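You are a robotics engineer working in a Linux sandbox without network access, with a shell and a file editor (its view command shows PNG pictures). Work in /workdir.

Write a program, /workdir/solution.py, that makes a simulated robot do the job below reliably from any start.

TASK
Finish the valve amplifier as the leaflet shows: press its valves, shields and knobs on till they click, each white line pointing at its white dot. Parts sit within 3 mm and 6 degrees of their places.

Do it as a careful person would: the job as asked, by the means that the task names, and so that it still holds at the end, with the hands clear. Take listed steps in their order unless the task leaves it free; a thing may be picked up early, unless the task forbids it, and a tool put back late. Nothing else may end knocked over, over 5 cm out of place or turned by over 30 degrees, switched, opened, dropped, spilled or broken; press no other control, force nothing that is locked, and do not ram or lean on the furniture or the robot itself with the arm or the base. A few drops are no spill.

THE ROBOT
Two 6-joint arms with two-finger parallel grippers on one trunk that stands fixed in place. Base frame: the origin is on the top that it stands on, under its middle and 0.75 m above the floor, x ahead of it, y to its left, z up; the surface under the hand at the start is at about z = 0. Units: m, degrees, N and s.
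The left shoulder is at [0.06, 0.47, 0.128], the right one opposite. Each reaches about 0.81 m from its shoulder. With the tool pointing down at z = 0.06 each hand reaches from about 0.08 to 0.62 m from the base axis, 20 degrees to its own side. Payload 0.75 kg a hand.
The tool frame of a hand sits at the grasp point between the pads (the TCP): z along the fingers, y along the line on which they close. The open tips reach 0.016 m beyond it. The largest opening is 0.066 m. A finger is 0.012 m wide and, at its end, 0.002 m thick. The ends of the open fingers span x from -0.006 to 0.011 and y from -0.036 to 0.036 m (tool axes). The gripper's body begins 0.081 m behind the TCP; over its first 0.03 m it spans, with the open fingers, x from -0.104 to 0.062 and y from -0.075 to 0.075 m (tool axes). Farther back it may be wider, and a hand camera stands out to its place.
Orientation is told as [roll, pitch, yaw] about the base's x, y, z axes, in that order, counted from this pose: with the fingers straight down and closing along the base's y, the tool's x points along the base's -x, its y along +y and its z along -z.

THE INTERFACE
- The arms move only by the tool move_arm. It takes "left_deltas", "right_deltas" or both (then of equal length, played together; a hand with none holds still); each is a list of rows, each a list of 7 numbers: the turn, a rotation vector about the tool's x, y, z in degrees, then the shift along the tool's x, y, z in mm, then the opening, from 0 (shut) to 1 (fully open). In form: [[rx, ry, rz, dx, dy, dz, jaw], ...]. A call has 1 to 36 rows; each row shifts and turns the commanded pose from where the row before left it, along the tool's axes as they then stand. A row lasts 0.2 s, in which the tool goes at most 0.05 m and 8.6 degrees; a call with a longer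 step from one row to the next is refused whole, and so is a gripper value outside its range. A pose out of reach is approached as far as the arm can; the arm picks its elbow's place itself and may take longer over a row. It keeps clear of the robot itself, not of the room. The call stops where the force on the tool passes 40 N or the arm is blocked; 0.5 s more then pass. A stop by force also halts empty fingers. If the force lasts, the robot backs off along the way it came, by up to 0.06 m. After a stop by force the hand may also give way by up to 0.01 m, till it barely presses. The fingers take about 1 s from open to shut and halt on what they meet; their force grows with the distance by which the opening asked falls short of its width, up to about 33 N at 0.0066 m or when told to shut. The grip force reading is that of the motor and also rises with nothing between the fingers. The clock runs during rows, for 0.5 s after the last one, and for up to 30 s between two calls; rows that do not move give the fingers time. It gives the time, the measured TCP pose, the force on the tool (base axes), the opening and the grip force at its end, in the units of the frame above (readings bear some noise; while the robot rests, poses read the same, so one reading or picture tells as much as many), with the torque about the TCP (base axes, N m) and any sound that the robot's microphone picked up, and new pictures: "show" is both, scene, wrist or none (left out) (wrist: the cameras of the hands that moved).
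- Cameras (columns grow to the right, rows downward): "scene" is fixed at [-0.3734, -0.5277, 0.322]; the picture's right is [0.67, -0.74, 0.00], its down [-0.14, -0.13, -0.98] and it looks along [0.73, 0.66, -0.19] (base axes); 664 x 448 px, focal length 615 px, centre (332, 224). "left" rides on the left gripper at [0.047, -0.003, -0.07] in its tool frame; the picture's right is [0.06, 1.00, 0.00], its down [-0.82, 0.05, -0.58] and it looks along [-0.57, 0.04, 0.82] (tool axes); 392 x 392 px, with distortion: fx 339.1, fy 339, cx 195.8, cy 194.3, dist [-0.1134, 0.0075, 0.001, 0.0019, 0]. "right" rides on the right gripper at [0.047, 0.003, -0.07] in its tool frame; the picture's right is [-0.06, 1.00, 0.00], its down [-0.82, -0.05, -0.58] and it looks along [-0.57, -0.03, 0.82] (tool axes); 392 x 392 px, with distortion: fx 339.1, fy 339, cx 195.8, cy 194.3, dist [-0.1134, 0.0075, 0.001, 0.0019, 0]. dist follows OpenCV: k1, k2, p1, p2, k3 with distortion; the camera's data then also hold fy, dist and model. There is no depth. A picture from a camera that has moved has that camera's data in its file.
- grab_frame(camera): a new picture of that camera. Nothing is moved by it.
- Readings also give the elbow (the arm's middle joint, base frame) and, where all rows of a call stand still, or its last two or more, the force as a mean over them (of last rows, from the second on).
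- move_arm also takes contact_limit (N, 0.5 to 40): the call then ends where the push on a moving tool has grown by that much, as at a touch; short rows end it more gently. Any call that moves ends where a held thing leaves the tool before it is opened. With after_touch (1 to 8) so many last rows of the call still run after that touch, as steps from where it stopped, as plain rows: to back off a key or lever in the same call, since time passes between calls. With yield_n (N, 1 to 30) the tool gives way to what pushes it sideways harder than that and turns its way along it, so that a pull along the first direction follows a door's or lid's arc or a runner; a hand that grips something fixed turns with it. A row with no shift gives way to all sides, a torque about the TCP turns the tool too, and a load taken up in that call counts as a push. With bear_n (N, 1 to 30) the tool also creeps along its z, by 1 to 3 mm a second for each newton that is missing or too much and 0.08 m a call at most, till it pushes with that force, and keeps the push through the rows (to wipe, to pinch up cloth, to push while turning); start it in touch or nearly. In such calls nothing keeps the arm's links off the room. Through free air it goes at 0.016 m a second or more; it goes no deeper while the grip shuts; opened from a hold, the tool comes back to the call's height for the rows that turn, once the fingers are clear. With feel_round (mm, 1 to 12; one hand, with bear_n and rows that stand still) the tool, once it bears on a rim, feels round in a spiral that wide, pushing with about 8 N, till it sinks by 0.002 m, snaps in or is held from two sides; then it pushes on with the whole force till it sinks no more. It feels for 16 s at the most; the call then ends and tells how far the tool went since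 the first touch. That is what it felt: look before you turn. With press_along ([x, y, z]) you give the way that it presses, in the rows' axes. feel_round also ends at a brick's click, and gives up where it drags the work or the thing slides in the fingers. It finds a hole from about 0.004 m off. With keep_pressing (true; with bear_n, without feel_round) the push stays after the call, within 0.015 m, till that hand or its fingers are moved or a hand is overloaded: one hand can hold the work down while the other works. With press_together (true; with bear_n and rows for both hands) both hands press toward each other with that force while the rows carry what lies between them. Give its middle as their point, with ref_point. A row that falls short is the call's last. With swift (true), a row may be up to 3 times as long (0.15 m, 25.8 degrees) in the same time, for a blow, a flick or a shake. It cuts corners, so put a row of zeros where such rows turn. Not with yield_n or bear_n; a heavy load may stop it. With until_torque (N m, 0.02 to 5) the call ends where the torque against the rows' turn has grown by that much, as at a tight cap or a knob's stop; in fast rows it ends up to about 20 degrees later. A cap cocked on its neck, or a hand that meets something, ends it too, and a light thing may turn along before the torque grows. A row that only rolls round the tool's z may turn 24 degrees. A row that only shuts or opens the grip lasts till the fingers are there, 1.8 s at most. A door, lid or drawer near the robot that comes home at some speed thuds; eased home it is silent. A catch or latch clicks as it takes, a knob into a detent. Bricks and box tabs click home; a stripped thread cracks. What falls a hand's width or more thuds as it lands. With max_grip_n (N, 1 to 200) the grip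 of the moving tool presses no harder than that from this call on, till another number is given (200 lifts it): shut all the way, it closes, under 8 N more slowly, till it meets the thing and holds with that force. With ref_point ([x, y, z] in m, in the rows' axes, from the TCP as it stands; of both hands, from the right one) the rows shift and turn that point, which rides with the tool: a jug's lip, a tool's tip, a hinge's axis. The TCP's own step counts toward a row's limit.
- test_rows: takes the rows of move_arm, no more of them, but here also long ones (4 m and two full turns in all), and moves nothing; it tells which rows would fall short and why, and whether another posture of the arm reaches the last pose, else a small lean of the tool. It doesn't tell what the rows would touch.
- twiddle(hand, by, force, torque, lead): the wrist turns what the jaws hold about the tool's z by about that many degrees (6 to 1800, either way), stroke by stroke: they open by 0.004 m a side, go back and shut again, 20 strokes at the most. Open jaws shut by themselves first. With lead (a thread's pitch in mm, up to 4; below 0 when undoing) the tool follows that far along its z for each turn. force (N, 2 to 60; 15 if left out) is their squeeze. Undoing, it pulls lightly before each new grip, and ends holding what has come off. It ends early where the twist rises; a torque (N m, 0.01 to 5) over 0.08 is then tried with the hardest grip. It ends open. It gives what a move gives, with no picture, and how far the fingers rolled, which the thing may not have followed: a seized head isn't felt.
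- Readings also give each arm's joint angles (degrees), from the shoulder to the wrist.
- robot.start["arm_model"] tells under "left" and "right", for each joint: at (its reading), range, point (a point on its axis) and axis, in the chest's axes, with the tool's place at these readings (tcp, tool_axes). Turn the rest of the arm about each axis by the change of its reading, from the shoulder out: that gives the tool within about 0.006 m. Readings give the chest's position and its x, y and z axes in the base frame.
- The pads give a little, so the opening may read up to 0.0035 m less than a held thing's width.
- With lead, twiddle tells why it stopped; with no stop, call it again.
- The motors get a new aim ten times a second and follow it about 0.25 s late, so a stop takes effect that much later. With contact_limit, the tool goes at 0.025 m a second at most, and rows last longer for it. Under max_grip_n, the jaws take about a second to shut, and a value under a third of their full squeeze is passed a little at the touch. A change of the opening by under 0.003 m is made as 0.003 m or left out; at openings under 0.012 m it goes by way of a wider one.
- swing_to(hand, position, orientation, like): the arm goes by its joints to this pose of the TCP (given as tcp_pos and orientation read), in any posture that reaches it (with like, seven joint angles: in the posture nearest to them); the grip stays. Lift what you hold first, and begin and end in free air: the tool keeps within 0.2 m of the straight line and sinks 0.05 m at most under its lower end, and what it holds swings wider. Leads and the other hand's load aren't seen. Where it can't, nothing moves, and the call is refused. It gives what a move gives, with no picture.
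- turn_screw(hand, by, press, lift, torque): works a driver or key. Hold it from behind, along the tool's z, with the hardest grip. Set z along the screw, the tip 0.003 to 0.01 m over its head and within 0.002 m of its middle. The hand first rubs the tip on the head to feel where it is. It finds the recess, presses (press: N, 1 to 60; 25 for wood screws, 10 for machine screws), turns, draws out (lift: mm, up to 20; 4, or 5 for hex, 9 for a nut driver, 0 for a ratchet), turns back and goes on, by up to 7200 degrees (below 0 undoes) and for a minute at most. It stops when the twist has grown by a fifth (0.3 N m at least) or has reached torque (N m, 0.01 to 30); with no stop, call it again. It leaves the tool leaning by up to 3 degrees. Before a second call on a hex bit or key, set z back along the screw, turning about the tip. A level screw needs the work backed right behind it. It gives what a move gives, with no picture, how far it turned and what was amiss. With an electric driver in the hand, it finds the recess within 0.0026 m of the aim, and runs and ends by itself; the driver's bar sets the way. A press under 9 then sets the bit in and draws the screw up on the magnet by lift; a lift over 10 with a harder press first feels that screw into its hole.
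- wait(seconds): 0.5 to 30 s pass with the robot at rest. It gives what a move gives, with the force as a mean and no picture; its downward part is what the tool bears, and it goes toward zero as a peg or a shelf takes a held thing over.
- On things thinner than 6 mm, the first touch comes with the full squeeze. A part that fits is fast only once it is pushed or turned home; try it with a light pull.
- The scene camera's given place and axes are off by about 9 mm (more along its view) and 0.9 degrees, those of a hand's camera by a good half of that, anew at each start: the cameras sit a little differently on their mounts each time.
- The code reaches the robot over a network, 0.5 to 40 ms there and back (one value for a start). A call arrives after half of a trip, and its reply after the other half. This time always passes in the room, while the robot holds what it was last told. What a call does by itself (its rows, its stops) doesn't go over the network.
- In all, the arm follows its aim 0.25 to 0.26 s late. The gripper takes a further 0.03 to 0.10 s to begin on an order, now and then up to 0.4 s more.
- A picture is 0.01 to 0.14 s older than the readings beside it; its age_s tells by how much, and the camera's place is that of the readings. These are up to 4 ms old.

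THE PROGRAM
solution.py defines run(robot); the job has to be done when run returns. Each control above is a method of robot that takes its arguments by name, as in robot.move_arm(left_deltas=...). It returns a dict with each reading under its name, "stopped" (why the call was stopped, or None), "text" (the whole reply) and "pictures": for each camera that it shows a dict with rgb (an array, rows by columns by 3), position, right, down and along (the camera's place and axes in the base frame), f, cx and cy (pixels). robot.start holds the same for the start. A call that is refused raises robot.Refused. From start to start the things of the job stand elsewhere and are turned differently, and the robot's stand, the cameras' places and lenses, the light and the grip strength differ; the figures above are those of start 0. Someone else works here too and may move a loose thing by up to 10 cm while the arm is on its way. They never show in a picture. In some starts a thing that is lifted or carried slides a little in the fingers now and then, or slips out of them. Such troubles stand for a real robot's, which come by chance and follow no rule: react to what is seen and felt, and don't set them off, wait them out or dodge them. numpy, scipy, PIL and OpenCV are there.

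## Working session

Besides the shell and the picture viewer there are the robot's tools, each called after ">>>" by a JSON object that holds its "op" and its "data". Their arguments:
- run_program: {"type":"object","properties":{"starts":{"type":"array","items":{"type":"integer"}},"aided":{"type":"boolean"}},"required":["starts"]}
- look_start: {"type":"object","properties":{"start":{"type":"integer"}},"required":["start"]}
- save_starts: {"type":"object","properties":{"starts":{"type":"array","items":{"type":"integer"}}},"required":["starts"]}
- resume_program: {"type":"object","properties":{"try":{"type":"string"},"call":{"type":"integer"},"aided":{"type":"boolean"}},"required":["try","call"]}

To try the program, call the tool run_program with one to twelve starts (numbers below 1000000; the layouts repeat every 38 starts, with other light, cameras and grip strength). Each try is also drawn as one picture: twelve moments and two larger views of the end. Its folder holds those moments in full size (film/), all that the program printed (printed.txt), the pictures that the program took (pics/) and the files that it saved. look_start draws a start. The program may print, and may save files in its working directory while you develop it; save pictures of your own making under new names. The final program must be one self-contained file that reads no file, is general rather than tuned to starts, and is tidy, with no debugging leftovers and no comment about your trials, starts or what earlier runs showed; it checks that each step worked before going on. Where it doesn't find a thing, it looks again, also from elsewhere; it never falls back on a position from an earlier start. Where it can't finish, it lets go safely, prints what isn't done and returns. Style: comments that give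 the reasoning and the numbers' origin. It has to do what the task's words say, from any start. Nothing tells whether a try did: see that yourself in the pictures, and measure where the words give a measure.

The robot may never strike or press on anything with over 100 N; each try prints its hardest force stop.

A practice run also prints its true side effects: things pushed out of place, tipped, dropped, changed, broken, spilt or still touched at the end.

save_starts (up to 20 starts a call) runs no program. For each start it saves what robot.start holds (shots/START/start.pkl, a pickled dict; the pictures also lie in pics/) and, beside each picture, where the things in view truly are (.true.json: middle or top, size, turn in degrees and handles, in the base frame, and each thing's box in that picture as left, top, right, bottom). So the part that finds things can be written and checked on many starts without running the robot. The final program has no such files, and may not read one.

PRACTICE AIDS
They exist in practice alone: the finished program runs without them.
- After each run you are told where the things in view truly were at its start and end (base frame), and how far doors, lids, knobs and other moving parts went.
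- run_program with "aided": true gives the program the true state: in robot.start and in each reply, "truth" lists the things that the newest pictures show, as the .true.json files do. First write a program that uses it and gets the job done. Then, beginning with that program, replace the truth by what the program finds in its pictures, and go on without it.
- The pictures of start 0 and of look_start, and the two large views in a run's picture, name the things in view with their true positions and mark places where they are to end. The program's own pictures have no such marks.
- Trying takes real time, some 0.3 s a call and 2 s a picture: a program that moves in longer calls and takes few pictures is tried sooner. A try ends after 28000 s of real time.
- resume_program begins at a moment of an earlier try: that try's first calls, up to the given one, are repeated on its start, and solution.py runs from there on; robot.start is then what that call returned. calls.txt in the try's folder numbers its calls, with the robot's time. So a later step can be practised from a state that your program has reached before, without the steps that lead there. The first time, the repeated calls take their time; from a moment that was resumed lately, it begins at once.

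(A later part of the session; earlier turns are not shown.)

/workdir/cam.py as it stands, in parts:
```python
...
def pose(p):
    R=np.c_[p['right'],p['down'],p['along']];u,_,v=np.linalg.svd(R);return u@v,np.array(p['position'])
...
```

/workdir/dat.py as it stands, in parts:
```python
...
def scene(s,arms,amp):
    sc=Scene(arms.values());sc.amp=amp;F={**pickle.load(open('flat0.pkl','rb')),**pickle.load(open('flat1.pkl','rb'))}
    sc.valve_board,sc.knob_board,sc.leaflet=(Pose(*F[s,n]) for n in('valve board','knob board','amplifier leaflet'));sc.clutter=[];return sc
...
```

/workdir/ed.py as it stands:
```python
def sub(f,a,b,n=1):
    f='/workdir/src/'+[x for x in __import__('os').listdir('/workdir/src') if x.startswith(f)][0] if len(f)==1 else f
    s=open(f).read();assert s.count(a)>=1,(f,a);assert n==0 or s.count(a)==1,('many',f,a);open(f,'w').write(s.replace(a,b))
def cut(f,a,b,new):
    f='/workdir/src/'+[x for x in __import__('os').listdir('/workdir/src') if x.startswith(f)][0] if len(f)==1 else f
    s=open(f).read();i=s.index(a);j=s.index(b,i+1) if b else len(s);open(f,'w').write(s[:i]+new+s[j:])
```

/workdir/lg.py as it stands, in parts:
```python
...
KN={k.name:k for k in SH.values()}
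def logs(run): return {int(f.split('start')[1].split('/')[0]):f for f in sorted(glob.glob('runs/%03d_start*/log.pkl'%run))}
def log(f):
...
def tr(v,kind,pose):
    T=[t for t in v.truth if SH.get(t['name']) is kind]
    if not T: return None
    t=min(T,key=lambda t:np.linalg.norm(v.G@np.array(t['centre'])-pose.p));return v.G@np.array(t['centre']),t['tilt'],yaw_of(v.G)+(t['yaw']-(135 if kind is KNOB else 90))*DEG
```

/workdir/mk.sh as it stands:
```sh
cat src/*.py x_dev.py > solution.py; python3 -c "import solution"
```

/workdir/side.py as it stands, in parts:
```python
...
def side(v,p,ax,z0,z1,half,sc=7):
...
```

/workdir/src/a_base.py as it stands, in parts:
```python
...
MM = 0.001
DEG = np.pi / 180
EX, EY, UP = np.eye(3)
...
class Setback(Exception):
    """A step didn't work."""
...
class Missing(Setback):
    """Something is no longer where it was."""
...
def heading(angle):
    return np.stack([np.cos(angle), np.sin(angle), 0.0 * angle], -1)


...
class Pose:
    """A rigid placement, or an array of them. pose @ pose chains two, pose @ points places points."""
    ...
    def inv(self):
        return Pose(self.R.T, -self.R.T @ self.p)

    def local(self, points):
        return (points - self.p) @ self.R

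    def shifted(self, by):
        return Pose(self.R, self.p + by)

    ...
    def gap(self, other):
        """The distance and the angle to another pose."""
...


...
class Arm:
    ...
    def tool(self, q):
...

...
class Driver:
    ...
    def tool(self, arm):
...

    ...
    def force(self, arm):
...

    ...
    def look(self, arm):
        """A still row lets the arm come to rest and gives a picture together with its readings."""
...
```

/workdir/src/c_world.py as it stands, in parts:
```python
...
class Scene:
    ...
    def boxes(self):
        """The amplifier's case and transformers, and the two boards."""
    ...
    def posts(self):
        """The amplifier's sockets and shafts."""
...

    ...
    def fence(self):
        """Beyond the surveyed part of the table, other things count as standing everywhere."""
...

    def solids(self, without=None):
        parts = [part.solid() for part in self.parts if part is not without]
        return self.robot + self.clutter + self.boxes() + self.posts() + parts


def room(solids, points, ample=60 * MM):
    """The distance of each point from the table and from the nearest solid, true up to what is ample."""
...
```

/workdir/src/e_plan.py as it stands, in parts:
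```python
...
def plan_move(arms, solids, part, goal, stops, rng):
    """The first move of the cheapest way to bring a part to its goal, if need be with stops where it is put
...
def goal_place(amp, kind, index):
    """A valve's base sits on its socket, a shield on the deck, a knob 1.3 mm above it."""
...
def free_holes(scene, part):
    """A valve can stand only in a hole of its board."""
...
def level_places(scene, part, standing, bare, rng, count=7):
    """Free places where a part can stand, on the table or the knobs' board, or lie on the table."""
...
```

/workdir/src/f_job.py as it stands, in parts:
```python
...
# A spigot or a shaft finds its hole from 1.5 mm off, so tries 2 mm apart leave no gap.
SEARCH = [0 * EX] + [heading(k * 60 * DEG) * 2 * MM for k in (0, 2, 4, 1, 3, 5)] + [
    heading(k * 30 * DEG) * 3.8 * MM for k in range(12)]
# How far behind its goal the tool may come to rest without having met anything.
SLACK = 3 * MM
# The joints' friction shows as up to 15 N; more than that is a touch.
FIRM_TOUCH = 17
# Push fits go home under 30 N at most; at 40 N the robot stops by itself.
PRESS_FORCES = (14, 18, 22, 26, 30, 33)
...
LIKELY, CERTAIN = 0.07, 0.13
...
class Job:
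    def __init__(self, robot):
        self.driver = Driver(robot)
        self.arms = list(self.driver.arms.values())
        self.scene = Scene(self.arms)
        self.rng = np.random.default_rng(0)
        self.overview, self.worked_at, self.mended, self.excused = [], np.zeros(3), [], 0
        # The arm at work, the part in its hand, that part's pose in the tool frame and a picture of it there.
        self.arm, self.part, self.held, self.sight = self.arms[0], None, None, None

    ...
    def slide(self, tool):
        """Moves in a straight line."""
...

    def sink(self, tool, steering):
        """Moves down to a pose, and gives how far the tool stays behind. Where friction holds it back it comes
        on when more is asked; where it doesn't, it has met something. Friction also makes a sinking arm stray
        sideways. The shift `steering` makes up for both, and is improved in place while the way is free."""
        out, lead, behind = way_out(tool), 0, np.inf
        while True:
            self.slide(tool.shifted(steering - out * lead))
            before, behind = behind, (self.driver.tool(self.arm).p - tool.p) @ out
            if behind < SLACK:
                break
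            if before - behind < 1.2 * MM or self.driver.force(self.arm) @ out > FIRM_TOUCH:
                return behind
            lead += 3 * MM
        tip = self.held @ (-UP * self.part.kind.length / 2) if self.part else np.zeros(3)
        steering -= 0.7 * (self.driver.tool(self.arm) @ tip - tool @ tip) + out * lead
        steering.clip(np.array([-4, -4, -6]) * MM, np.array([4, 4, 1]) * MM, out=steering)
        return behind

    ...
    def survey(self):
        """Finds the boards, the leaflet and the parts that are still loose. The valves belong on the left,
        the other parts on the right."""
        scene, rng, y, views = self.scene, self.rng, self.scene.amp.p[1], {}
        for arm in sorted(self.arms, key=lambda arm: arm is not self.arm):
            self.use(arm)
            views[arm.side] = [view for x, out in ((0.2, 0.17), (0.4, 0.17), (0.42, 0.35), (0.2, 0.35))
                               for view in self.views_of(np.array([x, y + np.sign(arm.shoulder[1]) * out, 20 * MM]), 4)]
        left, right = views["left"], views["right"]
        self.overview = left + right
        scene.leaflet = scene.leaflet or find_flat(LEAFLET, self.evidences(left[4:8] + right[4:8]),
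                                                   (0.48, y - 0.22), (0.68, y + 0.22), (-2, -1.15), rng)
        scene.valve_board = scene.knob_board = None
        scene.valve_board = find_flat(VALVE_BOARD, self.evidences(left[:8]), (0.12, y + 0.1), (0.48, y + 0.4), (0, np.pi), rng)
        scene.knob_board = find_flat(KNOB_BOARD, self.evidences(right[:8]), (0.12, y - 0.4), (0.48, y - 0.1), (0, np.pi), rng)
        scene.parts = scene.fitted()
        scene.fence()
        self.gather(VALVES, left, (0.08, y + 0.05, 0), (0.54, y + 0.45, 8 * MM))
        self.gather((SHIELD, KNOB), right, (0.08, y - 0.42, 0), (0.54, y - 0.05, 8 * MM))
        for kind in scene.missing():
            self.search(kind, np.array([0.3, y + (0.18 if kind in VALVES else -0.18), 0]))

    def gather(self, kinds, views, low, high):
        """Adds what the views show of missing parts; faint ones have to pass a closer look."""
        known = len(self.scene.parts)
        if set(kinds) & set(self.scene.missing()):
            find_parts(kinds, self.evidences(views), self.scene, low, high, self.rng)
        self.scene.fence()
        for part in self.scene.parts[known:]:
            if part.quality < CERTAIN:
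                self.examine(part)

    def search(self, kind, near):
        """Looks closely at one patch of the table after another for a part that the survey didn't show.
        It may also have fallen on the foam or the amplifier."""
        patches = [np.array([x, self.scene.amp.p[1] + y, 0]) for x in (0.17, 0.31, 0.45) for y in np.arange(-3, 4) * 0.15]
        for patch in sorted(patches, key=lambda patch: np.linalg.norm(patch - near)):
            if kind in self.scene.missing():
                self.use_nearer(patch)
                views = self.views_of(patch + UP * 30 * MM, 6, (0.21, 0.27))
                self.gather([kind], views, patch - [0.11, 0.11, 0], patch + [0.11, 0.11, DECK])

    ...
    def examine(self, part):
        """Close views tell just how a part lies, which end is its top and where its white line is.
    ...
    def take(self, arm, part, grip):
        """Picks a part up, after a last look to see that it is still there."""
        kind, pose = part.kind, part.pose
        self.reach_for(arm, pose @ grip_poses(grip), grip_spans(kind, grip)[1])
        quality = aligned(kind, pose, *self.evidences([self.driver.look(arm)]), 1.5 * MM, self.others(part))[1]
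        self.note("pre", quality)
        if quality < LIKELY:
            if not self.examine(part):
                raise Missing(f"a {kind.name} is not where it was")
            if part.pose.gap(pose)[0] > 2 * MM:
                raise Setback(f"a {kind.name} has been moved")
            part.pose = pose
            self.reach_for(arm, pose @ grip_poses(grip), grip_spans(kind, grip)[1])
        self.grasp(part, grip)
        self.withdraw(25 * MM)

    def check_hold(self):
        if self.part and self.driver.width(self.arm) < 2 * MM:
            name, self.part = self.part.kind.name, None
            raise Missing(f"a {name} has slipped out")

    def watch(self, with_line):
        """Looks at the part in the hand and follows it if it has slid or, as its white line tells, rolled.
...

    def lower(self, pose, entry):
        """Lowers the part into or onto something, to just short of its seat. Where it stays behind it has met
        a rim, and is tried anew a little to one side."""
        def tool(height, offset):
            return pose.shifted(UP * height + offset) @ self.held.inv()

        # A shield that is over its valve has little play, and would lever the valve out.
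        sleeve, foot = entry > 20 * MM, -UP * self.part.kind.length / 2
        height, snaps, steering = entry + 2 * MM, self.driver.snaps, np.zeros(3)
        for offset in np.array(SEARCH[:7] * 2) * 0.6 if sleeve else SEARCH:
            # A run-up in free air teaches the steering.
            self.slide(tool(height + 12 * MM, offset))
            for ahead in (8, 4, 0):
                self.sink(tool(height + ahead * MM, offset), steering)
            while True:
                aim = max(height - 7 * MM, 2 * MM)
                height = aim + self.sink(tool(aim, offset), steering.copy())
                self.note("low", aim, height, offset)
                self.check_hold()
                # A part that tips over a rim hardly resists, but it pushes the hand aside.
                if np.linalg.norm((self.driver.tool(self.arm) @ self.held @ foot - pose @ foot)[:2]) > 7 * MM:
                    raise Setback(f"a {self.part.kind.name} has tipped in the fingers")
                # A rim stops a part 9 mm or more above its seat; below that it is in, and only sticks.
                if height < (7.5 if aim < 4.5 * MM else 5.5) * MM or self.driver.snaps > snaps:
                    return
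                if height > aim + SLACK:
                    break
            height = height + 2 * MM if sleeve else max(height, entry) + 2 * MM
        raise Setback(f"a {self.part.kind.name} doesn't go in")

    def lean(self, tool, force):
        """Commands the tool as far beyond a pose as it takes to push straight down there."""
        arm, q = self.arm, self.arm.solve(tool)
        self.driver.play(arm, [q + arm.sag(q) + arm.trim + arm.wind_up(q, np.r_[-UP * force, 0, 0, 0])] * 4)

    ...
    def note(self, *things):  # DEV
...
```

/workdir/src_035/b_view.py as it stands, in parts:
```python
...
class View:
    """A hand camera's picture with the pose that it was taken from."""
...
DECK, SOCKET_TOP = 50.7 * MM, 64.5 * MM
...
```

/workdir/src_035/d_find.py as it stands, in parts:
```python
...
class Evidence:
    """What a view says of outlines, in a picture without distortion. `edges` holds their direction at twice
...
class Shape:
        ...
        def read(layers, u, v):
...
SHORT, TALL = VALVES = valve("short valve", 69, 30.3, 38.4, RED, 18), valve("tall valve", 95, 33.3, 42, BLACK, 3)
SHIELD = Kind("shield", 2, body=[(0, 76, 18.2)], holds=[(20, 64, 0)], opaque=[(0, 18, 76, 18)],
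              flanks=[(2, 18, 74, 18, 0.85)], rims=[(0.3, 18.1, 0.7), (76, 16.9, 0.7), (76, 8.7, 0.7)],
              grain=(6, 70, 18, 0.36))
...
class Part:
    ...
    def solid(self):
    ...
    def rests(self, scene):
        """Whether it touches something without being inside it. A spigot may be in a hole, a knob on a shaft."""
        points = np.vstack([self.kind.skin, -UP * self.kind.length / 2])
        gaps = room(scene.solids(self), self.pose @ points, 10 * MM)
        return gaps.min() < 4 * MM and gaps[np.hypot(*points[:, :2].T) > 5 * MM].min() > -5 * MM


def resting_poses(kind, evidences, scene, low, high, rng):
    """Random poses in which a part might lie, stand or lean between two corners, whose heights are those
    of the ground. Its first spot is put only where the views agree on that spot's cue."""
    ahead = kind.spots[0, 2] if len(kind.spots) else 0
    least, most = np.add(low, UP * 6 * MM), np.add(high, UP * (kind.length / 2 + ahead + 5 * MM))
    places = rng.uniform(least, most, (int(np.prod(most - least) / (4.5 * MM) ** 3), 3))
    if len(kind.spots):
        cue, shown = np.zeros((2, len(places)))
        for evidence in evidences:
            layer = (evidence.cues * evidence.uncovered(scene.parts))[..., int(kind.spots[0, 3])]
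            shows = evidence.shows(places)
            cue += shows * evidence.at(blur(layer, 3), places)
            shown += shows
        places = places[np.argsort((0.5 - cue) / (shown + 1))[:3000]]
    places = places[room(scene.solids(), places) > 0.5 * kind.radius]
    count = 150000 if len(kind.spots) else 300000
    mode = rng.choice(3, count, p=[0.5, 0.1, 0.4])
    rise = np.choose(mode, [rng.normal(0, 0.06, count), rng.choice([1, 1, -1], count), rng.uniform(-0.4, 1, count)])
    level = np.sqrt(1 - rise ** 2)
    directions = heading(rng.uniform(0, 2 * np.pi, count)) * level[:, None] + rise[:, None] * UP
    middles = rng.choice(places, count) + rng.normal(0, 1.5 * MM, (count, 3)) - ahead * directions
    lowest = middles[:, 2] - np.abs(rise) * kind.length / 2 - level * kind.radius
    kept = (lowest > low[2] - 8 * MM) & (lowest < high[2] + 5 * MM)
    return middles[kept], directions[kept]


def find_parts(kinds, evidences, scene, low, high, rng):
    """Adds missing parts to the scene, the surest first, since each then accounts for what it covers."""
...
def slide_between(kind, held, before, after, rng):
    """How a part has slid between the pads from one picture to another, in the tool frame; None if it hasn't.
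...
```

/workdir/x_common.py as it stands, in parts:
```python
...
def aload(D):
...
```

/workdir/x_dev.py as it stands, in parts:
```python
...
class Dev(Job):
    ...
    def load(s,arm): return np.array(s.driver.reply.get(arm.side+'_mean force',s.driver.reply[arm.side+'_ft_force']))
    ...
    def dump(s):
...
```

```bash
cd /workdir && export OMP_NUM_THREADS=1 OPENBLAS_NUM_THREADS=1 && cat t21.py; python3 t21.py 36 18 88 91 92 93 94 95 98 100; python3 t35.py 36 18 670 702 | cut -c1-170; grep -h -B3 -A1 "SETBACK a knob" runs/036_start16/log.txt | cut -c1-250;  sed -n '/plan knob/,$p' runs/036_start16/log.txt | cut -c1-250 | head -30
```

```text
import sys
exec(open('lg.py').read())
f=logs(int(sys.argv[1]))[int(sys.argv[2])];arms,sc,V=log(f);ims=[]
for n in map(int,sys.argv[3:]):
    v=V[n-1];im=np.clip(255*(v.rgb/255)**.8,0,255).astype(np.uint8);cv2.putText(im,'%d %s'%(n,v.tag),(4,14),0,.5,(255,255,0),1);ims.append(im)
save(ims,cols=4)
671 slide sink True goal [269.9 299.2  72.2] miss [-1.7  1.  -0.4] F [-5.3  2.2 -0.1] own170
672 slide sink True goal [271.2 298.4  68.5] miss [-0.8  0.3 -1.2] F [ 1.  -0.5  0.2] own171
674 slide sink True goal [271.  298.7  65.1] miss [-1.5  0.6 -1.3] F [ 1.6 -0.7 -1. ] own172
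675 slide sink True goal [271.5 298.5  58.2] miss [-0.6 -0.1  1.2] F [ 2.3 -0.8  5.7] own173
677 slide sink True goal [271.5 298.5  53.4] miss [-2.   0.1  5. ] F [-3.3  1.  13.3] own174
678 slide sink True goal [271.5 298.5  50.4] miss [-2.5 -0.3  7.6] F [-5.3  4.1 19. ] own175
679 slide lower True goal [271.9 299.2  76.2] miss [-1.2  0.2 -1.5] F [ 0.5 -0.2 -0.6] own170
681 slide sink True goal [273.5 298.5  73.2] miss [-1.5  0.1 -0.9] F [-1.8  0.9 -1.4] own171
682 slide sink True goal [273.6 298.8  69.1] miss [-1.7  0.  -0.9] F [ 1.5  0.1 -0.4] own172
683 slide sink True goal [273.8 299.   65.1] miss [-0.6  0.6 -1.1] F [ 4.1 -1.9 -0.5] own173
685 slide sink True goal [273.1 298.7  58.2] miss [-0.7  0.7  2.8] F [-1.5  3.   9.2] own174
686 slide sink True goal [273.1 298.7  55.2] miss [-1.4  0.1  5.6] F [ 2.6  0.5 14.3] own175
688 slide lower True goal [268.9 300.9  76.2] miss [-1.6  1.4 -2.2] F [-3.1  0.9 -2.4] own168
689 slide sink True goal [270.1 300.4  73.2] miss [-0.2  0.7 -0.9] F [ 1.1 -0.4  0. ] own169
690 slide sink True goal [269.6 300.1  69.1] miss [-1.7  0.7 -1.1] F [-0.7  0.  -0.2] own170
692 slide sink True goal [270.6 300.2  65.2] miss [-1.1  0.5 -0.8] F [ 2.6 -0.8 -0.7] own171
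693 slide sink True goal [270.4 300.3  58.1] miss [-2.   0.3 -0. ] F [-1.7  0.6  1.3] own173
694 slide sink True goal [270.4 300.3  52.1] miss [-4.3  0.1  4.8] F [-4.5  1.6 14.2] own174
696 slide sink True goal [270.4 300.3  49.1] miss [-6.  -0.7  6.3] F [-7.5  2.2 17.7] own174
701 slide withdraw True goal [264.  299.7 115.6] miss [-1.1  0.5 -0.8] F [-0.6  0.1 -0.9] own160
z [-0.7 -0.  -0.7] x [-0.7 -0.   0.7] y [-0.  1.  0.] [0.1 0.5 0.1]
2080 249   put e3.2,1.0,0.0 t0/0 
2085 250 amp [0.14 0.04]
2108 254 examine knob [443. 286.  16.] n 4 q-0.13 f20  e50.7,-76.3,7.3 t61/0 y-77.0 GONE
2108 254 SETBACK a knob is not where it was
2114 255 amp [0.29 0.01]
1599 195 plan knob left c5.0 r4.3 h12 b11 p-23 roll95 g6.0 > UP [401. 358.   9.] cpu 212
1636 197    pre0.34 [closed w20.7 e-0.5,0.4,-0.3 t0/0 y0.7]
1672 199    [hover e1.2,0.5,0.5 t0/0] [down w20.7 e1.3,0.5,0.7 t0/0 y1.0]
1673 200   put e1.0,0.8,0.0 t0/0 
1678 201 amp [0.28 0.05]
1707 205 examine knob [402. 358.  10.] n 4 q0.33 f143 l0.57 e1.4,0.5,1.0 t0/0 y-0.9 
1707 205 plan knob left c0.1 r5.0 h12 b8 p2 roll23 g6.3 > GOAL [336. 155.  61.] cpu 218
1734 207    pre0.39 [closed w20.0 e1.7,-0.0,1.0 t0/0 y-0.9]
1761 210    [L0.8 c1.10 e0.3,0.6,1.1 t0/0 y-0.9] 8:6.6 2:2.6 [L0.0 c1.09 e0.4,0.1,0.6 t0/0 y-0.1] F14:15 <snap> F18:18 d[-0.1  0.5 -1.3] [pressed w20.0 e0.3,0.5,1.4 t0/0 y0.0]
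1761 211   put e0.1,0.7,0.0 t0/0 y0.0 CLICKED
1768 212 amp [0.15 0.06]
1779 215 knob miss -0.3 0.2/1.16 -0.9/0.80 -0.7/1.14 e0.1,0.7,0.0 t0/0 y0.0
1810 219 examine knob [ 314. -119.   17.] n 4 q0.31 f169 l0.58 e1.6,0.4,-0.0 t0/0 y0.8 
1810 219 plan knob left c4.5 r4.8 h12 b11 p-21 roll28 g5.6 > UP [431. 271.   9.] cpu 228
1852 221    pre0.35 [closed w20.2 e-0.3,0.4,-0.0 t0/0 y0.8]
1884 224    SLID[1. 0. 0.],4 [hover e0.3,-0.2,1.2 t4/4] [hover e0.4,-0.5,1.7 t0/1] [down w20.2 e1.0,-0.5,1.8 t0/1 y2.1]
1884 225   put e-0.4,-0.3,0.0 t0/0 
1890 226 amp [0.1  0.07]
1916 230 examine knob [433. 271.  10.] n 4 q0.33 f154 l0.70 e1.3,-0.3,0.8 t0/0 y1.7 
1916 230 plan knob left c0.1 r5.0 h12 b8 p-0 roll53 g5.3 > GOAL [274. 158.  61.] cpu 234
1943 232    pre0.36 [closed w20.7 e0.3,-0.1,0.8 t0/0 y1.7]
1968 235    [L-2.2 c1.11 e0.4,0.2,0.4 t0/0 y1.9] 8:9.3 2:2.6 [L-0.0 c1.12 e1.2,-0.1,0.6 t0/0 y-0.0] F14:11 F18:17 <snap> F22:21 d[-0.1 -0.2 -1.7] [pressed w20.7 e0.1,-0.3,0.9 t0/0 y-0.0]
1968 236   put e0.1,-0.1,0.0 t0/0 y0.0 CLICKED
1974 237 amp [0.04 0.  ]
1987 240 knob miss 0.3 0.8/1.01 0.2/0.96 -0.6/0.90 e0.1,-0.1,0.0 t0/0 y0.0
2008 244 examine knob [223. -91.  13.] n 4 q0.22 f76  e1.0,-0.1,-0.1 t27/25 
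2008 244 plan knob left c6.1 r3.8 h12 b10 p38 roll12 g4.4 > UP [445. 298.   9.] cpu 242
2046 246    pre0.12 [closed w20.2 e0.8,0.8,-0.1 t27/25]
2080 248    [hover e1.6,0.2,0.0 t1/2] [down w20.0 e2.8,1.3,0.9 t0/4 y-32.6]
2080 249   put e3.2,1.0,0.0 t0/0 
```

View /workdir/v/a.png

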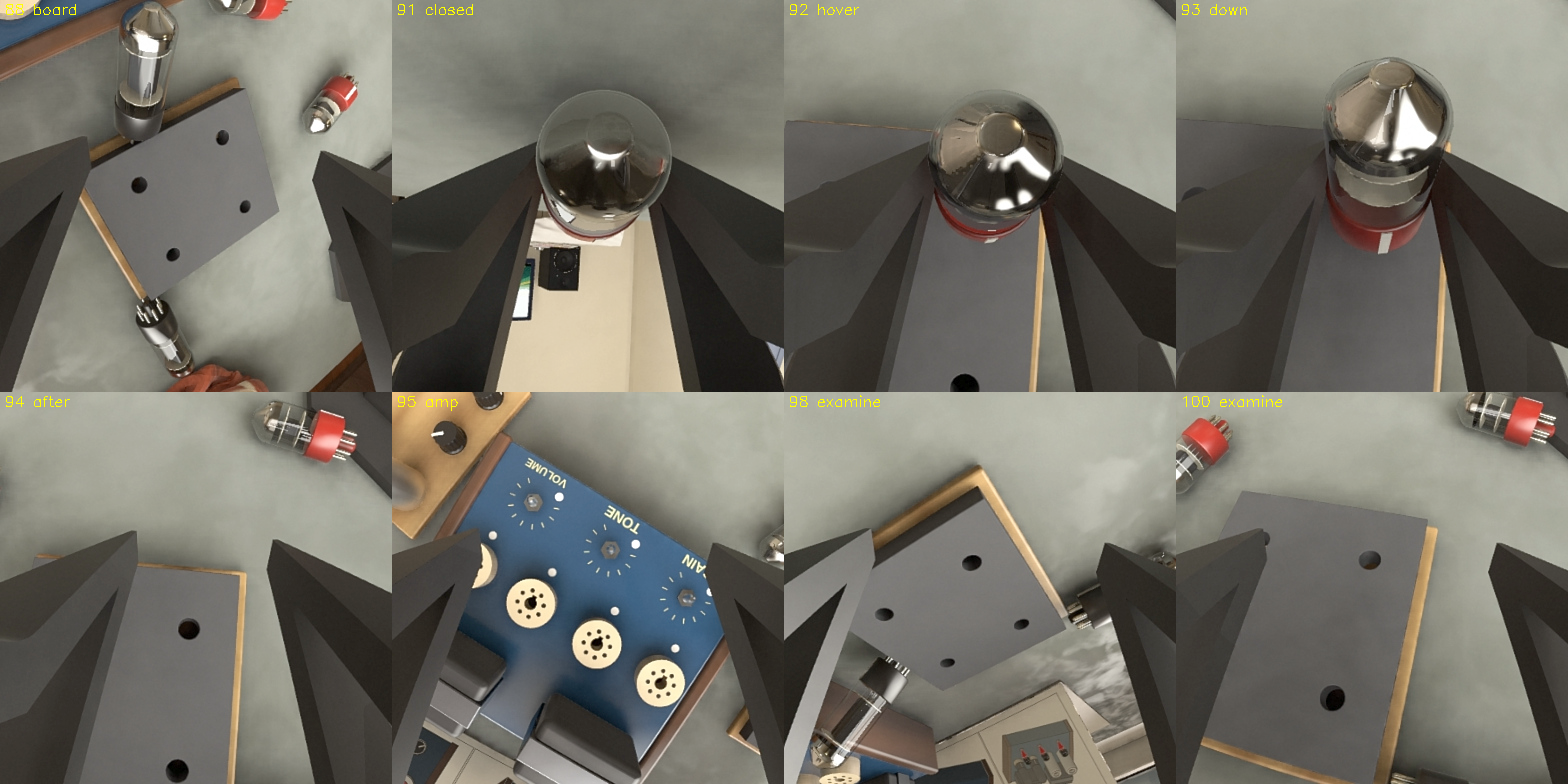

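```bash
cd /workdir && cat > t46.py <<'E'
import glob,re,sys,collections
S=collections.defaultdict(list)
for run in sys.argv[1:]:
  for f in sorted(glob.glob('runs/%03d_start*/log.txt'%int(run))):
    L=open(f).read().split('\n');plan=None
    for l in L:
        if ' plan ' in l: plan=l
        t=re.findall(r' (-?\d+):(-?[\d.]+)',l)
        if t and plan and 'survey' not in l and 'push' not in l:
            k=('valve' if 'valve' in plan else 'knob' if 'knob' in plan else 'shield')+('G' if 'GOAL' in plan else 'U')
            m=re.search(r' p(-?\d+) ',plan);d=re.search(r'(?:down|pressed) w\S+ e\S+ t(\d+)/(\d+)',l)
            S[k].append((f[5:-8],int(m[1]),' '.join(a+':'+b for a,b in t),d and d[2]))
for k,v in S.items():
    n=[len(x[2].split()) for x in v];print(k,len(v),collections.Counter(n).most_common())
for x in S['valveU']:
    if len(x[2].split())>2 or float(x[2].split(':')[-1])>4.5: print(*x)
print()
for x in S['valveG']+S['knobG']:
    if len(x[2].split())>3 or float(x[2].split(':')[-1])>5: print(*x)
E
python3 t46.py 35 36
```

```text
valveG 93 [(2, 69), (1, 20), (4, 2), (3, 1), (5, 1)]
valveU 64 [(2, 54), (1, 5), (4, 2), (6, 1), (3, 1), (5, 1)]
shieldG 46 [(9, 11), (10, 8), (6, 7), (7, 6), (8, 6), (12, 3), (11, 3), (13, 2)]
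knobG 66 [(2, 59), (1, 4), (5, 2), (4, 1)]
knobU 1 [(2, 1)]
035_start19 0 8:9.6 3:9.4 8:9.7 3:9.4 8:7.4 2:2.2 0
035_start5 -64 8:5.4 2
035_start5 -50 8:5.0 1
035_start8 -15 8:5.0 1
035_start8 -48 8:5.1 1
035_start8 48 8:12.3 8:11.6 8:5.4 6
036_start15 48 8:10.2 3:6.1 8
036_start18 45 8:10.2 3:8.8 8:11.6 8:8.8 2:6.1 18
036_start21 -50 8:10.9 4:6.3 1
036_start21 -23 8:10.5 3:10.0 None
036_start21 -24 8:10.2 3:10.0 8:7.7 2:1.8 3
036_start6 39 8:11.3 8:11.7 8:10.4 3:2.8 3

035_start10 -9 8:5.3 0
035_start17 0 8:5.2 1
035_start28 -7 8:5.2 0
035_start7 11 8:10.5 4:10.4 8:5.7 2:3.9 0
035_start8 -3 8:12.4 8:12.2 8:8.7 2:4.4 1
036_start6 8 8:10.2 3:10.0 8:12.3 8:10.4 3:4.8 0
035_start13 -22 8:8.7 2:8.2 8:11.0 8:8.2 2:3.4 0
035_start27 2 8:10.8 8:11.5 8:6.3 2:1.8 0
035_start8 4 8:10.6 8:10.0 3:8.6 8:5.8 2:3.7 None
036_start3 2 8:5.1 0
```

```bash
cd /workdir && export OMP_NUM_THREADS=1 OPENBLAS_NUM_THREADS=1 && cat > t47.py <<'E'
# first-step behind vs force change, by outcome
exec(open('lg.py').read())
import sys,re
rows=[]
for run in map(int,sys.argv[1:]):
  for s,f in logs(run).items():
    D=pickle.load(open(f,'rb'));arms=aload(D['arms']);M=D['M']
    for i,m in enumerate(M):
        if m['who2']=='lower':
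            j=i+1
            while j<len(M) and M[j]['who2']=='sink': j+=1
            seq=M[i+1:j];a=arms[m['side']]
            if m['w']>.033 or len(seq)<4: continue
            z=[a.tool(x['q1']).p[2]/MM for x in seq];g=[a.tool(x['path'][-1]).p[2]/MM for x in seq]
            k=[n for n in range(1,len(g)) if g[n-1]-g[n]>5.2 and g[0]-g[n]>11]
            if not k: continue
            k=k[0];failed=j<len(M) and M[j]['who2']=='lower'
            rows.append((failed,(z[k]-g[k])-(z[k-1]-g[k-1]),z[k-1]-z[k],seq[k]['F'][2]-seq[k-1]['F'][2],run,s,m['t1']))
R=np.array(rows);ok=R[R[:,0]==0];bad=R[R[:,0]==1]
np.set_printoptions(precision=1,suppress=True,linewidth=200)
print(len(ok),'ok pct',np.percentile(ok[:,1:4],[1,5,25,50,75,90,95,99],axis=0).T)
print('bad');print(bad[:,1:]);print('ok high');print(ok[ok[:,1]>2.2][:,1:])
E
python3 t47.py 35 36
```

```text
223 ok pct [[-3.9 -2.7 -0.8  0.   1.   2.3  3.   6.1]
 [ 0.6  3.4  5.8  6.9  8.   9.3 10.3 11.4]
 [-6.  -3.6 -1.4 -0.2  1.   2.6  3.6  5.1]]
bad
[[   4.3    3.4    2.    35.    13.   893. ]
 [   0.9    7.1   -1.5   35.    13.  1681.2]
 [   4.3    1.5    4.1   35.    13.  1690.9]
 [   1.4    5.9    5.    35.    19.  1101.2]
 [   1.8    5.1    3.8   35.    19.  1110.9]
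 [   3.5    3.2    0.6   35.    27.  2119.8]
 [   3.5    4.6    5.2   35.    27.  2127.9]
 [   3.     2.9    4.7   35.     7.   804.7]
 [   6.8    0.2   15.1   35.     8.  1306.5]
 [   5.4    1.6   15.9   35.     8.  1314.8]
 [   5.5    1.5    8.    35.     8.  1401.6]
 [   6.4    0.6   11.3   35.     8.  1410. ]
 [   2.8    5.3   11.2   35.     8.  2005.8]
 [   1.9    6.4    6.7   35.     8.  2014. ]
 [   2.5    4.4    6.7   36.    18.   669.9]
 [   3.9    3.     9.7   36.    18.   679.4]
 [   2.1    5.3    5.    36.    21.  1036. ]
 [   2.7    3.1    0.6   36.     6.   528.5]
 [   4.1    3.2    6.2   36.     6.   537.9]
 [   3.     5.     4.4   36.     6.   901.8]
 [   5.4    1.6    5.8   36.     6.   909.9]]
ok high
[[   3.9    3.1   -1.8   35.    10.   895.1]
 [   2.9    2.6    3.6   35.    10.  1864.4]
 [   2.3    4.7   -3.4   35.    13.  1804.1]
 [   3.     3.5    0.8   35.    19.  1726.5]
 [   4.     2.6   -2.6   35.     2.  1217.8]
 [   2.2    4.8   -5.7   35.     2.  1409.8]
 [   2.6    3.9   -3.2   35.    28.  1100.7]
 [   2.9    4.1    1.8   35.    36.  1655. ]
 [   6.8    0.2    1.    35.     5.  2539.8]
 [   6.5    0.5    4.5   35.     7.   814.4]
 [   3.7    2.3    2.7   35.     8.   944.3]
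 [   2.4    4.6   -1.8   35.     8.  1418.4]
 [   2.6    4.2    6.5   36.    15.   568.8]
 [   2.4    3.1    3.7   36.    16.  1950.1]
 [   3.     3.5   -2.    36.    20.  2025.3]
 [   7.    -1.6    1.4   36.    21.   693.8]
 [   2.4    4.7    5.3   36.    21.   899.8]
 [   3.     4.    -0.8   36.    21.  1144.8]
 [   4.7    2.3   -6.    36.    21.  1342.5]
 [   2.4    4.6    0.4   36.     4.   493.3]
 [   2.4    3.3   -1.8   36.     4.  1119.8]
 [   2.8    4.     1.8   36.     6.   546.1]
 [   4.8    1.1    4.1   36.     6.   918. ]
 [   3.6    3.4    0.7   36.     9.   759.4]]
```

```bash
cd /workdir && export OMP_NUM_THREADS=1 OPENBLAS_NUM_THREADS=1 && cat > t48.py <<'E'
# builds pairs for slide_between
exec(open('lg.py').read())
import sys
out=[]
for run in (35,36):
  for s,f in logs(run).items():
    arms,sc,V=log(f)
    for i,v in enumerate(V):
        if v.tag!='closed' or i+1>=len(V) or V[i+1].held is None: continue
        kind,held=V[i+1].kind,V[i+1].held;t0=tr(v,kind,v.tool@held)
        for w in V[i+1:]:
            if w.held is None or w.tag=='closed': break
            t1=tr(w,kind,w.tool@held)
            if not t0 or not t1 or w.tag=='pressed': continue
            d=np.linalg.norm(w.tool.local(t1[0])-v.tool.local(t0[0]))/MM;dt=abs(np.arccos((w.tool@held).R[2,2].clip(-1,1))/DEG-t1[1])
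            if d>3 or dt>5 or np.random.rand()<.08: out.append((run,s,v,w,kind.name,held,t0,t1,d,dt))
pickle.dump([(r,s,*[(x.arm.side,x.q,x.rgb,x.focal,x.centre,x.dist,x.width,x.n,x.tag) for x in(v,w)],k,(h.R,h.p),t0,t1,d,dt) for r,s,v,w,k,h,t0,t1,d,dt in out],open('pairs.pkl','wb'));print(len(out))
E
python3 t48.py; cat > t49.py <<'E'
exec(open('lg.py').read())
import sys,time
np.set_printoptions(precision=1,suppress=True,linewidth=200)
A={};n=0;t=time.time();rng=np.random.default_rng(1)
for r,s,a,b,k,h,t0,t1,d,dt in pickle.load(open('pairs.pkl','rb')):
    if (r,s) not in A: A[r,s]=aload(pickle.load(open(logs(r)[s],'rb'))['arms'])
    v,w=[View(A[r,s][x[0]],x[1],dict(rgb=x[2],f=x[3][0],fy=x[3][1],cx=x[4][0],cy=x[4][1],dist=x[5]),x[6]) for x in(a,b)]
    held=Pose(*h);sl=slide_between(KN[k],held,Evidence(v,[]),Evidence(w,[]),rng);new=sl@held if sl else held
    e=((w.tool@new).p-t1[0])/MM;e0=(held.p-v.tool.local(t0[0]))@w.tool.R.T/MM;tilt=np.arccos((w.tool@new).R[2,2].clip(-1,1))/DEG
    if sl or d>3 or dt>5: print(r,s,a[7],b[7],b[8],k,'true d%.1f dt%.0f'%(d,dt),'|','found %.1f %.0f'%(new.gap(held)[0]/MM,new.gap(held)[1]/DEG) if sl else 'none','err',e-e0,'tilt %.0f/%d'%(tilt,t1[1]))
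    n+=1
print(n,(time.time()-t)/n)
E
python3 t49.py
```

```text
124
35 10 189 191 line knob true d0.4 dt6 | none err [-0.1  0.2  0.4] tilt 0/6
35 13 155 156 hover shield true d3.1 dt2 | none err [2.8 0.7 1.1] tilt 0/2
35 13 197 199 line knob true d2.1 dt10 | none err [-1.9  1.  -0.2] tilt 1/11
35 13 197 200 line knob true d2.1 dt10 | found 3.4 19 err [-2.2 -0.5  2.7] tilt 19/11
35 17 209 211 line knob true d0.8 dt7 | none err [-0.1 -0.4 -0.6] tilt 0/7
35 17 209 212 line knob true d0.3 dt5 | none err [-0.1 -0.2  0.1] tilt 1/6
35 2 97 98 hover short valve true d4.0 dt2 | none err [2.6 3.  0.2] tilt 90/92
35 2 97 99 down short valve true d4.2 dt2 | none err [ 2.6  3.2 -0.3] tilt 90/92
35 2 190 191 hover tall valve true d3.3 dt0 | none err [1.9 2.7 0.1] tilt 1/1
35 2 190 192 down tall valve true d3.5 dt1 | none err [ 1.3  3.2 -0.4] tilt 0/1
35 29 140 141 hover tall valve true d1.5 dt5 | none err [ 1.5 -0.3  0.3] tilt 1/6
35 29 140 142 down tall valve true d0.9 dt5 | none err [ 0.8 -0.   0.4] tilt 1/6
35 29 150 151 line tall valve true d4.6 dt2 | found 4.3 2 err [0.3 0.4 0.2] tilt 2/2
35 29 150 152 line tall valve true d4.1 dt0 | found 4.1 2 err [ 0.4  0.7 -0. ] tilt 1/1
35 29 150 153 line tall valve true d4.1 dt2 | found 4.1 2 err [ 0.1  0.5 -0. ] tilt 0/0
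35 29 162 163 hover shield true d2.5 dt7 | found 2.1 2 err [ 0.6 -4.  -0.8] tilt 1/7
35 36 72 74 down short valve true d3.1 dt1 | none err [-2.   2.4  0. ] tilt 90/91
35 36 123 124 hover tall valve true d3.0 dt1 | none err [-1.3  0.3  2.7] tilt 1/2
35 36 123 125 down tall valve true d3.2 dt2 | none err [-2.2 -0.1  2.4] tilt 0/2
35 36 170 171 hover shield true d4.9 dt2 | found 2.9 4 err [-2.9  2.1  1.4] tilt 4/2
35 36 170 172 hover shield true d5.1 dt2 | found 2.9 4 err [-2.4  2.   1.5] tilt 0/6
35 36 170 173 down shield true d3.5 dt1 | found 3.8 10 err [-2.2 -0.  -1.2] tilt 6/3
35 7 96 97 hover short valve true d3.5 dt1 | none err [-3.2 -0.6  1.3] tilt 0/1
35 7 96 98 down short valve true d3.3 dt1 | none err [-3.1 -0.8  1. ] tilt 0/1
35 7 156 157 line tall valve true d3.3 dt1 | none err [0.9 3.1 0.5] tilt 0/1
35 7 210 212 down shield true d3.6 dt0 | none err [3.3 0.8 1.3] tilt 0/0
35 7 220 222 down shield true d3.1 dt0 | none err [-2.4 -1.5 -1.2] tilt 0/0
35 7 231 233 down shield true d3.7 dt1 | none err [-0.9  2.5  2.6] tilt 0/1
35 7 304 305 line knob true d3.2 dt1 | none err [-0.5  3.1 -0.7] tilt 0/1
35 7 304 306 line knob true d3.3 dt0 | none err [-1.   3.1 -0.3] tilt 0/0
35 8 167 169 down tall valve true d1.2 dt6 | found 1.1 1 err [ 1.  -0.6  0.4] tilt 1/6
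35 8 227 229 line knob true d0.4 dt1 | found 0.9 0 err [0.4 0.  0.4] tilt 1/2
35 8 227 230 line knob true d3.3 dt6 | found 4.3 14 err [ 0.2 -0.3  1.4] tilt 13/7
35 8 227 231 hover knob true d3.6 dt1 | found 4.5 10 err [ 1.4 -0.6  2.6] tilt 7/4
35 8 227 232 down knob true d3.4 dt2 | found 4.3 7 err [-0.2 -1.1  0.7] tilt 4/2
35 8 246 249 line knob true d6.5 dt31 | none err [ 5.   0.8 -4.1] tilt 7/38
35 8 246 250 line knob true d7.4 dt33 | none err [ 5.6  1.3 -4.6] tilt 8/41
36 15 75 76 hover short valve true d3.3 dt4 | none err [-3.3 -0.3  0.2] tilt 0/4
36 15 75 77 down short valve true d3.3 dt8 | none err [-3.3  0.2  0.2] tilt 0/8
36 16 148 149 line tall valve true d9.5 dt0 | found 9.5 0 err [ 2.  -1.  -0.4] tilt 0/0
36 16 148 150 line tall valve true d9.4 dt0 | found 9.6 0 err [ 1.8 -0.7 -0.4] tilt 0/0
36 16 148 151 line tall valve true d9.3 dt0 | found 10.0 0 err [ 1.8 -0.8 -0.9] tilt 0/0
36 16 160 161 hover shield true d6.1 dt16 | none err [1.4 0.1 6. ] tilt 90/106
36 16 170 171 hover shield true d5.8 dt1 | found 3.8 0 err [1.2 0.6 1.8] tilt 0/1
36 16 170 172 hover shield true d4.8 dt1 | found 3.6 1 err [1.  0.8 0.9] tilt 2/2
36 16 170 173 down shield true d5.1 dt0 | found 3.9 1 err [ 1.7 -0.   1. ] tilt 2/1
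36 16 221 224 down knob true d3.1 dt4 | found 1.0 3 err [1.6 0.  1.5] tilt 1/1
36 18 91 93 down short valve true d2.6 dt16 | found 4.4 7 err [-1.7  0.6  0.8] tilt 6/18
36 2 94 96 down short valve true d3.2 dt2 | none err [ 3.   0.3 -1.1] tilt 90/92
36 2 141 142 hover tall valve true d3.5 dt3 | none err [ 2.6 -2.3 -0.3] tilt 0/3
36 2 141 143 down tall valve true d3.6 dt3 | none err [ 2.7 -2.5 -0.2] tilt 0/3
36 2 237 238 hover knob true d3.9 dt1 | none err [ 2.3 -0.9  3.1] tilt 0/1
36 2 237 239 down knob true d3.1 dt0 | none err [ 1.6 -0.9  2.5] tilt 0/0
36 2 247 248 line knob true d3.2 dt1 | none err [ 2.4 -2.  -0.6] tilt 0/1
36 2 285 286 hover knob true d4.0 dt1 | none err [-4.   0.7 -0.4] tilt 90/91
36 2 285 287 down knob true d4.1 dt1 | none err [-3.8  1.7 -0.1] tilt 90/91
36 20 158 159 hover shield true d4.3 dt4 | found 5.1 2 err [ 0.3 -1.4 -1.3] tilt 2/4
36 20 158 160 hover shield true d4.3 dt4 | found 5.0 3 err [ 0.2 -1.8 -1.5] tilt 3/5
36 20 158 161 down shield true d3.4 dt2 | found 4.1 0 err [-0.3  1.8 -0.8] tilt 1/3
36 21 111 113 hover tall valve true d2.6 dt9 | found 2.1 5 err [1.2 0.9 2.9] tilt 40/44
36 21 111 114 hover tall valve true d3.1 dt9 | found 3.2 1 err [1.4 1.5 3.7] tilt 29/37
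36 21 111 115 down tall valve true d2.9 dt8 | found 2.3 5 err [1.3 1.9 2.4] tilt 32/36
36 4 79 80 line tall valve true d2.0 dt0 | found 1.4 0 err [-0.1 -0.2  0.5] tilt 1/0
36 4 91 92 line tall valve true d4.2 dt0 | found 3.5 0 err [-0.1  0.5  0.6] tilt 0/0
36 4 91 93 line tall valve true d4.4 dt1 | found 3.6 0 err [0.1 0.1 0.8] tilt 1/0
36 4 91 94 line tall valve true d4.3 dt1 | found 3.8 0 err [0.3 0.8 0.4] tilt 0/0
36 6 113 114 hover tall valve true d5.7 dt2 | found 5.2 2 err [0.2 0.3 0.4] tilt 1/2
36 6 113 115 hover tall valve true d5.3 dt2 | found 5.3 2 err [ 0.4  0.2 -0.1] tilt 3/3
36 6 113 116 down tall valve true d5.1 dt2 | found 4.7 2 err [0.8 0.2 0.2] tilt 3/3
36 8 269 272 down knob true d3.3 dt1 | found 2.6 2 err [0.6 0.8 0.6] tilt 1/3
36 9 112 113 hover tall valve true d3.3 dt0 | none err [-2.8  1.8 -0.4] tilt 1/1
36 9 173 175 line knob true d3.0 dt0 | none err [-1.6  2.5  0.6] tilt 0/0
124 0.42314649397327053
```

```bash
cd /workdir && export OMP_NUM_THREADS=1 OPENBLAS_NUM_THREADS=1 && cat > p3.py <<'E'
import sys; sys.path.insert(0,'/workdir')
from ed import *
sub('f','def sink(self, tool, steering):','def sink(self, tool, steering, touch=FIRM_TOUCH):')
sub('f','self.driver.force(self.arm) @ out > FIRM_TOUCH:','self.driver.force(self.arm) @ out > touch:')
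sub('f','''# The joints' friction shows as up to 15 N; more than that is a touch.
FIRM_TOUCH = 17
''','''# The joints' friction shows as up to 15 N; more than that is a touch. While the arm keeps moving the same
# way, that reading changes by less than 4 N from step to step.
FIRM_TOUCH, LIGHT_TOUCH = 17, 4
''')
cut('f','''    def lower(self, pose, entry):''','''    def lean(self''','''    def check_tipping(self, pose):
        """A part that is pressed on a rim may tip between the pads, and then pushes the hand aside."""
        before, foot = self.held, -UP * self.part.kind.length / 2
        if self.part.kind is not SHIELD:
            self.watch(False)
        stray = np.linalg.norm((self.driver.tool(self.arm) @ self.held @ foot - pose @ foot)[:2])
        if stray > 7 * MM or self.held.gap(before)[1] > 5 * DEG:
            raise Setback(f"a {self.part.kind.name} has tipped in the fingers")

    def lower(self, pose, entry):
        """Lowers the part into or onto something, to just short of its seat. Where it stays behind it has met
        a rim, and is tried anew a little to one side."""
        def tool(height, offset):
            return pose.shifted(UP * height + offset) @ self.held.inv()

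        # A shield that is over its valve has little play, and would lever the valve out.
        driver, sleeve = self.driver, entry > 20 * MM
        height, snaps, steering = entry + 2 * MM, driver.snaps, np.zeros(3)
        for offset in np.array(SEARCH[:7] * 2) * 0.6 if sleeve else SEARCH:
            # A run-up in free air teaches the steering.
            self.slide(tool(height + 12 * MM, offset))
            for ahead in (8, 4, 0):
                self.sink(tool(height + ahead * MM, offset), steering)
            touch, free = FIRM_TOUCH if sleeve else driver.force(self.arm)[2] + LIGHT_TOUCH, True
            while free:
                aim = max(height - 7 * MM, 2 * MM)
                height = aim + self.sink(tool(aim, offset), steering.copy(), touch)
                self.note("low", aim, height, offset)
                self.check_hold()
                if height < 5.5 * MM or driver.snaps > snaps:
                    return
                free = aim > 4.5 * MM and height - aim < (SLACK if driver.force(self.arm)[2] < touch else SLACK / 2)
                touch = FIRM_TOUCH
            self.check_tipping(pose)
            # A rim stops a part 9 mm or more above its seat; below that it is in, and only sticks.
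            if height < 7.5 * MM:
                return
            height = height + 2 * MM if sleeve else max(height, entry) + 2 * MM
        raise Setback(f"a {self.part.kind.name} doesn't go in")

''')
sub('f','''SEARCH = [0 * EX] + [heading(k * 60 * DEG) * 2 * MM for k in (0, 2, 4, 1, 3, 5)] + [
    heading(k * 30 * DEG) * 3.8 * MM for k in range(12)]''','''# The hand itself scatters by 1 mm, so the middle is worth a second try.
SEARCH = [0 * EX] * 2 + [heading(k * 60 * DEG) * 2 * MM for k in (0, 2, 4, 1, 3, 5)] + [
    heading(k * 30 * DEG) * 3.8 * MM for k in range(12)]''')
sub('f','np.array(SEARCH[:7] * 2)','np.array(SEARCH[1:8] * 2)')
# finding
sub('c','''    def solids(self, without=None):
        parts = [part.solid() for part in self.parts if part is not without]
        return self.robot + self.clutter + self.boxes() + self.posts() + parts''','''    def things(self, without=None):
        return self.boxes() + self.posts() + [part.solid() for part in self.parts if part is not without]

    def solids(self, without=None):
        """All that the arms have to keep clear of."""
        return self.robot + self.clutter + self.things(without)''')
sub('d','gaps = room(scene.solids(self), self.pose @ points, 10 * MM)','gaps = room(scene.things(self), self.pose @ points, 10 * MM)')
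sub('d','places = places[room(scene.solids(), places) > 0.5 * kind.radius]','places = places[room(scene.things(), places) > 0.5 * kind.radius]')
sub('f','''    def gather(self, kinds, views, low, high):
        """Adds what the views show of missing parts; faint ones have to pass a closer look."""''','''    def gather(self, kinds, views, low, high, sure=CERTAIN):
        """Adds what the views show of missing parts; those that are not sure have to pass a closer look."""''')
sub('f','            if part.quality < CERTAIN:\n                self.examine(part)','            if part.quality < sure:\n                self.examine(part)')
sub('f','patch + [0.11, 0.11, DECK])','patch + [0.11, 0.11, DECK], np.inf)')
sub('f','self.search(kind, np.array([0.3, y + (0.18 if kind in VALVES else -0.18), 0]))','self.search(kind, self.last_seen.get(kind, [0.3, y + (0.18 if kind in VALVES else -0.18), 0]))')
sub('f','''        self.overview, self.worked_at, self.mended, self.excused = [], np.zeros(3), [], 0
''','''        self.overview, self.last_seen = [], {}
        self.worked_at, self.mended, self.excused = np.zeros(3), [], 0
''')
sub('f','''            if not self.examine(part):
                raise Missing(f"a {kind.name} is not where it was")
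            plans''','''            self.last_seen[kind] = part.pose.p
            if not self.examine(part):
                raise Missing(f"a {kind.name} is not where it was")
            plans''')
sub('f','''            name, self.part = self.part.kind.name, None
            raise Missing(f"a {name} has slipped out")''','''            kind, self.part = self.part.kind, None
            self.last_seen[kind] = self.driver.tool(self.arm).p
            raise Missing(f"a {kind.name} has slipped out")''')
E
python3 p3.py && sh mk.sh && cat > t50.py <<'E'
exec(open('lg.py').read())
np.set_printoptions(precision=1,suppress=True,linewidth=200)
f=logs(36)[18];arms,sc,V=log(f);arms=list(arms.values());rng=np.random.default_rng(0)
for a in arms: a.barred=[]
W=[v for v in V if v.tag=='survey' and 102<v.n<138 and v.arm.side=='left'];print(len(W))
sc.parts=[];E=[Evidence(v,sc.boxes()) for v in W];y=sc.amp.p[1]
find_parts(VALVES,E,sc,(0.08,y+.05,0),(.54,y+.45,8*MM),rng);sc.fence()
for p in sc.parts: print(p.kind.name,p.pose.p/MM,p.pose.R[:,2],round(p.quality,2))
part=min(sc.parts,key=lambda p:p.pose.p[0]);goal=goal_place(sc.amp,SHORT,0)
stops=free_holes(sc,part)+level_places(sc,part,False,lambda p:True,rng);p=plan_move(arms,sc.solids(part),part,goal,stops,rng);print(p.cost,p.room,p.grip is not None and (p.arm.side,p.grip/[MM,MM,DEG,DEG,MM]))
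E
python3 t50.py
```

```text
16
short valve [200.3 155.   15.3] [ 0.9 -0.3 -0. ] 0.17
tall valve [310.  176.2  42.5] [-0.2 -0.7  0.7] 0.11
tall valve [369.6 375.6  13.2] [ 0.  1. -0.] 0.14
short valve [130.4 362.9  16.1] [-0.2 -1.   0. ] 0.13
9.011416690220152 0.0029677025689837377 ('left', array([20.3, 10.7, 57.1, 73.2,  3.9]))
```

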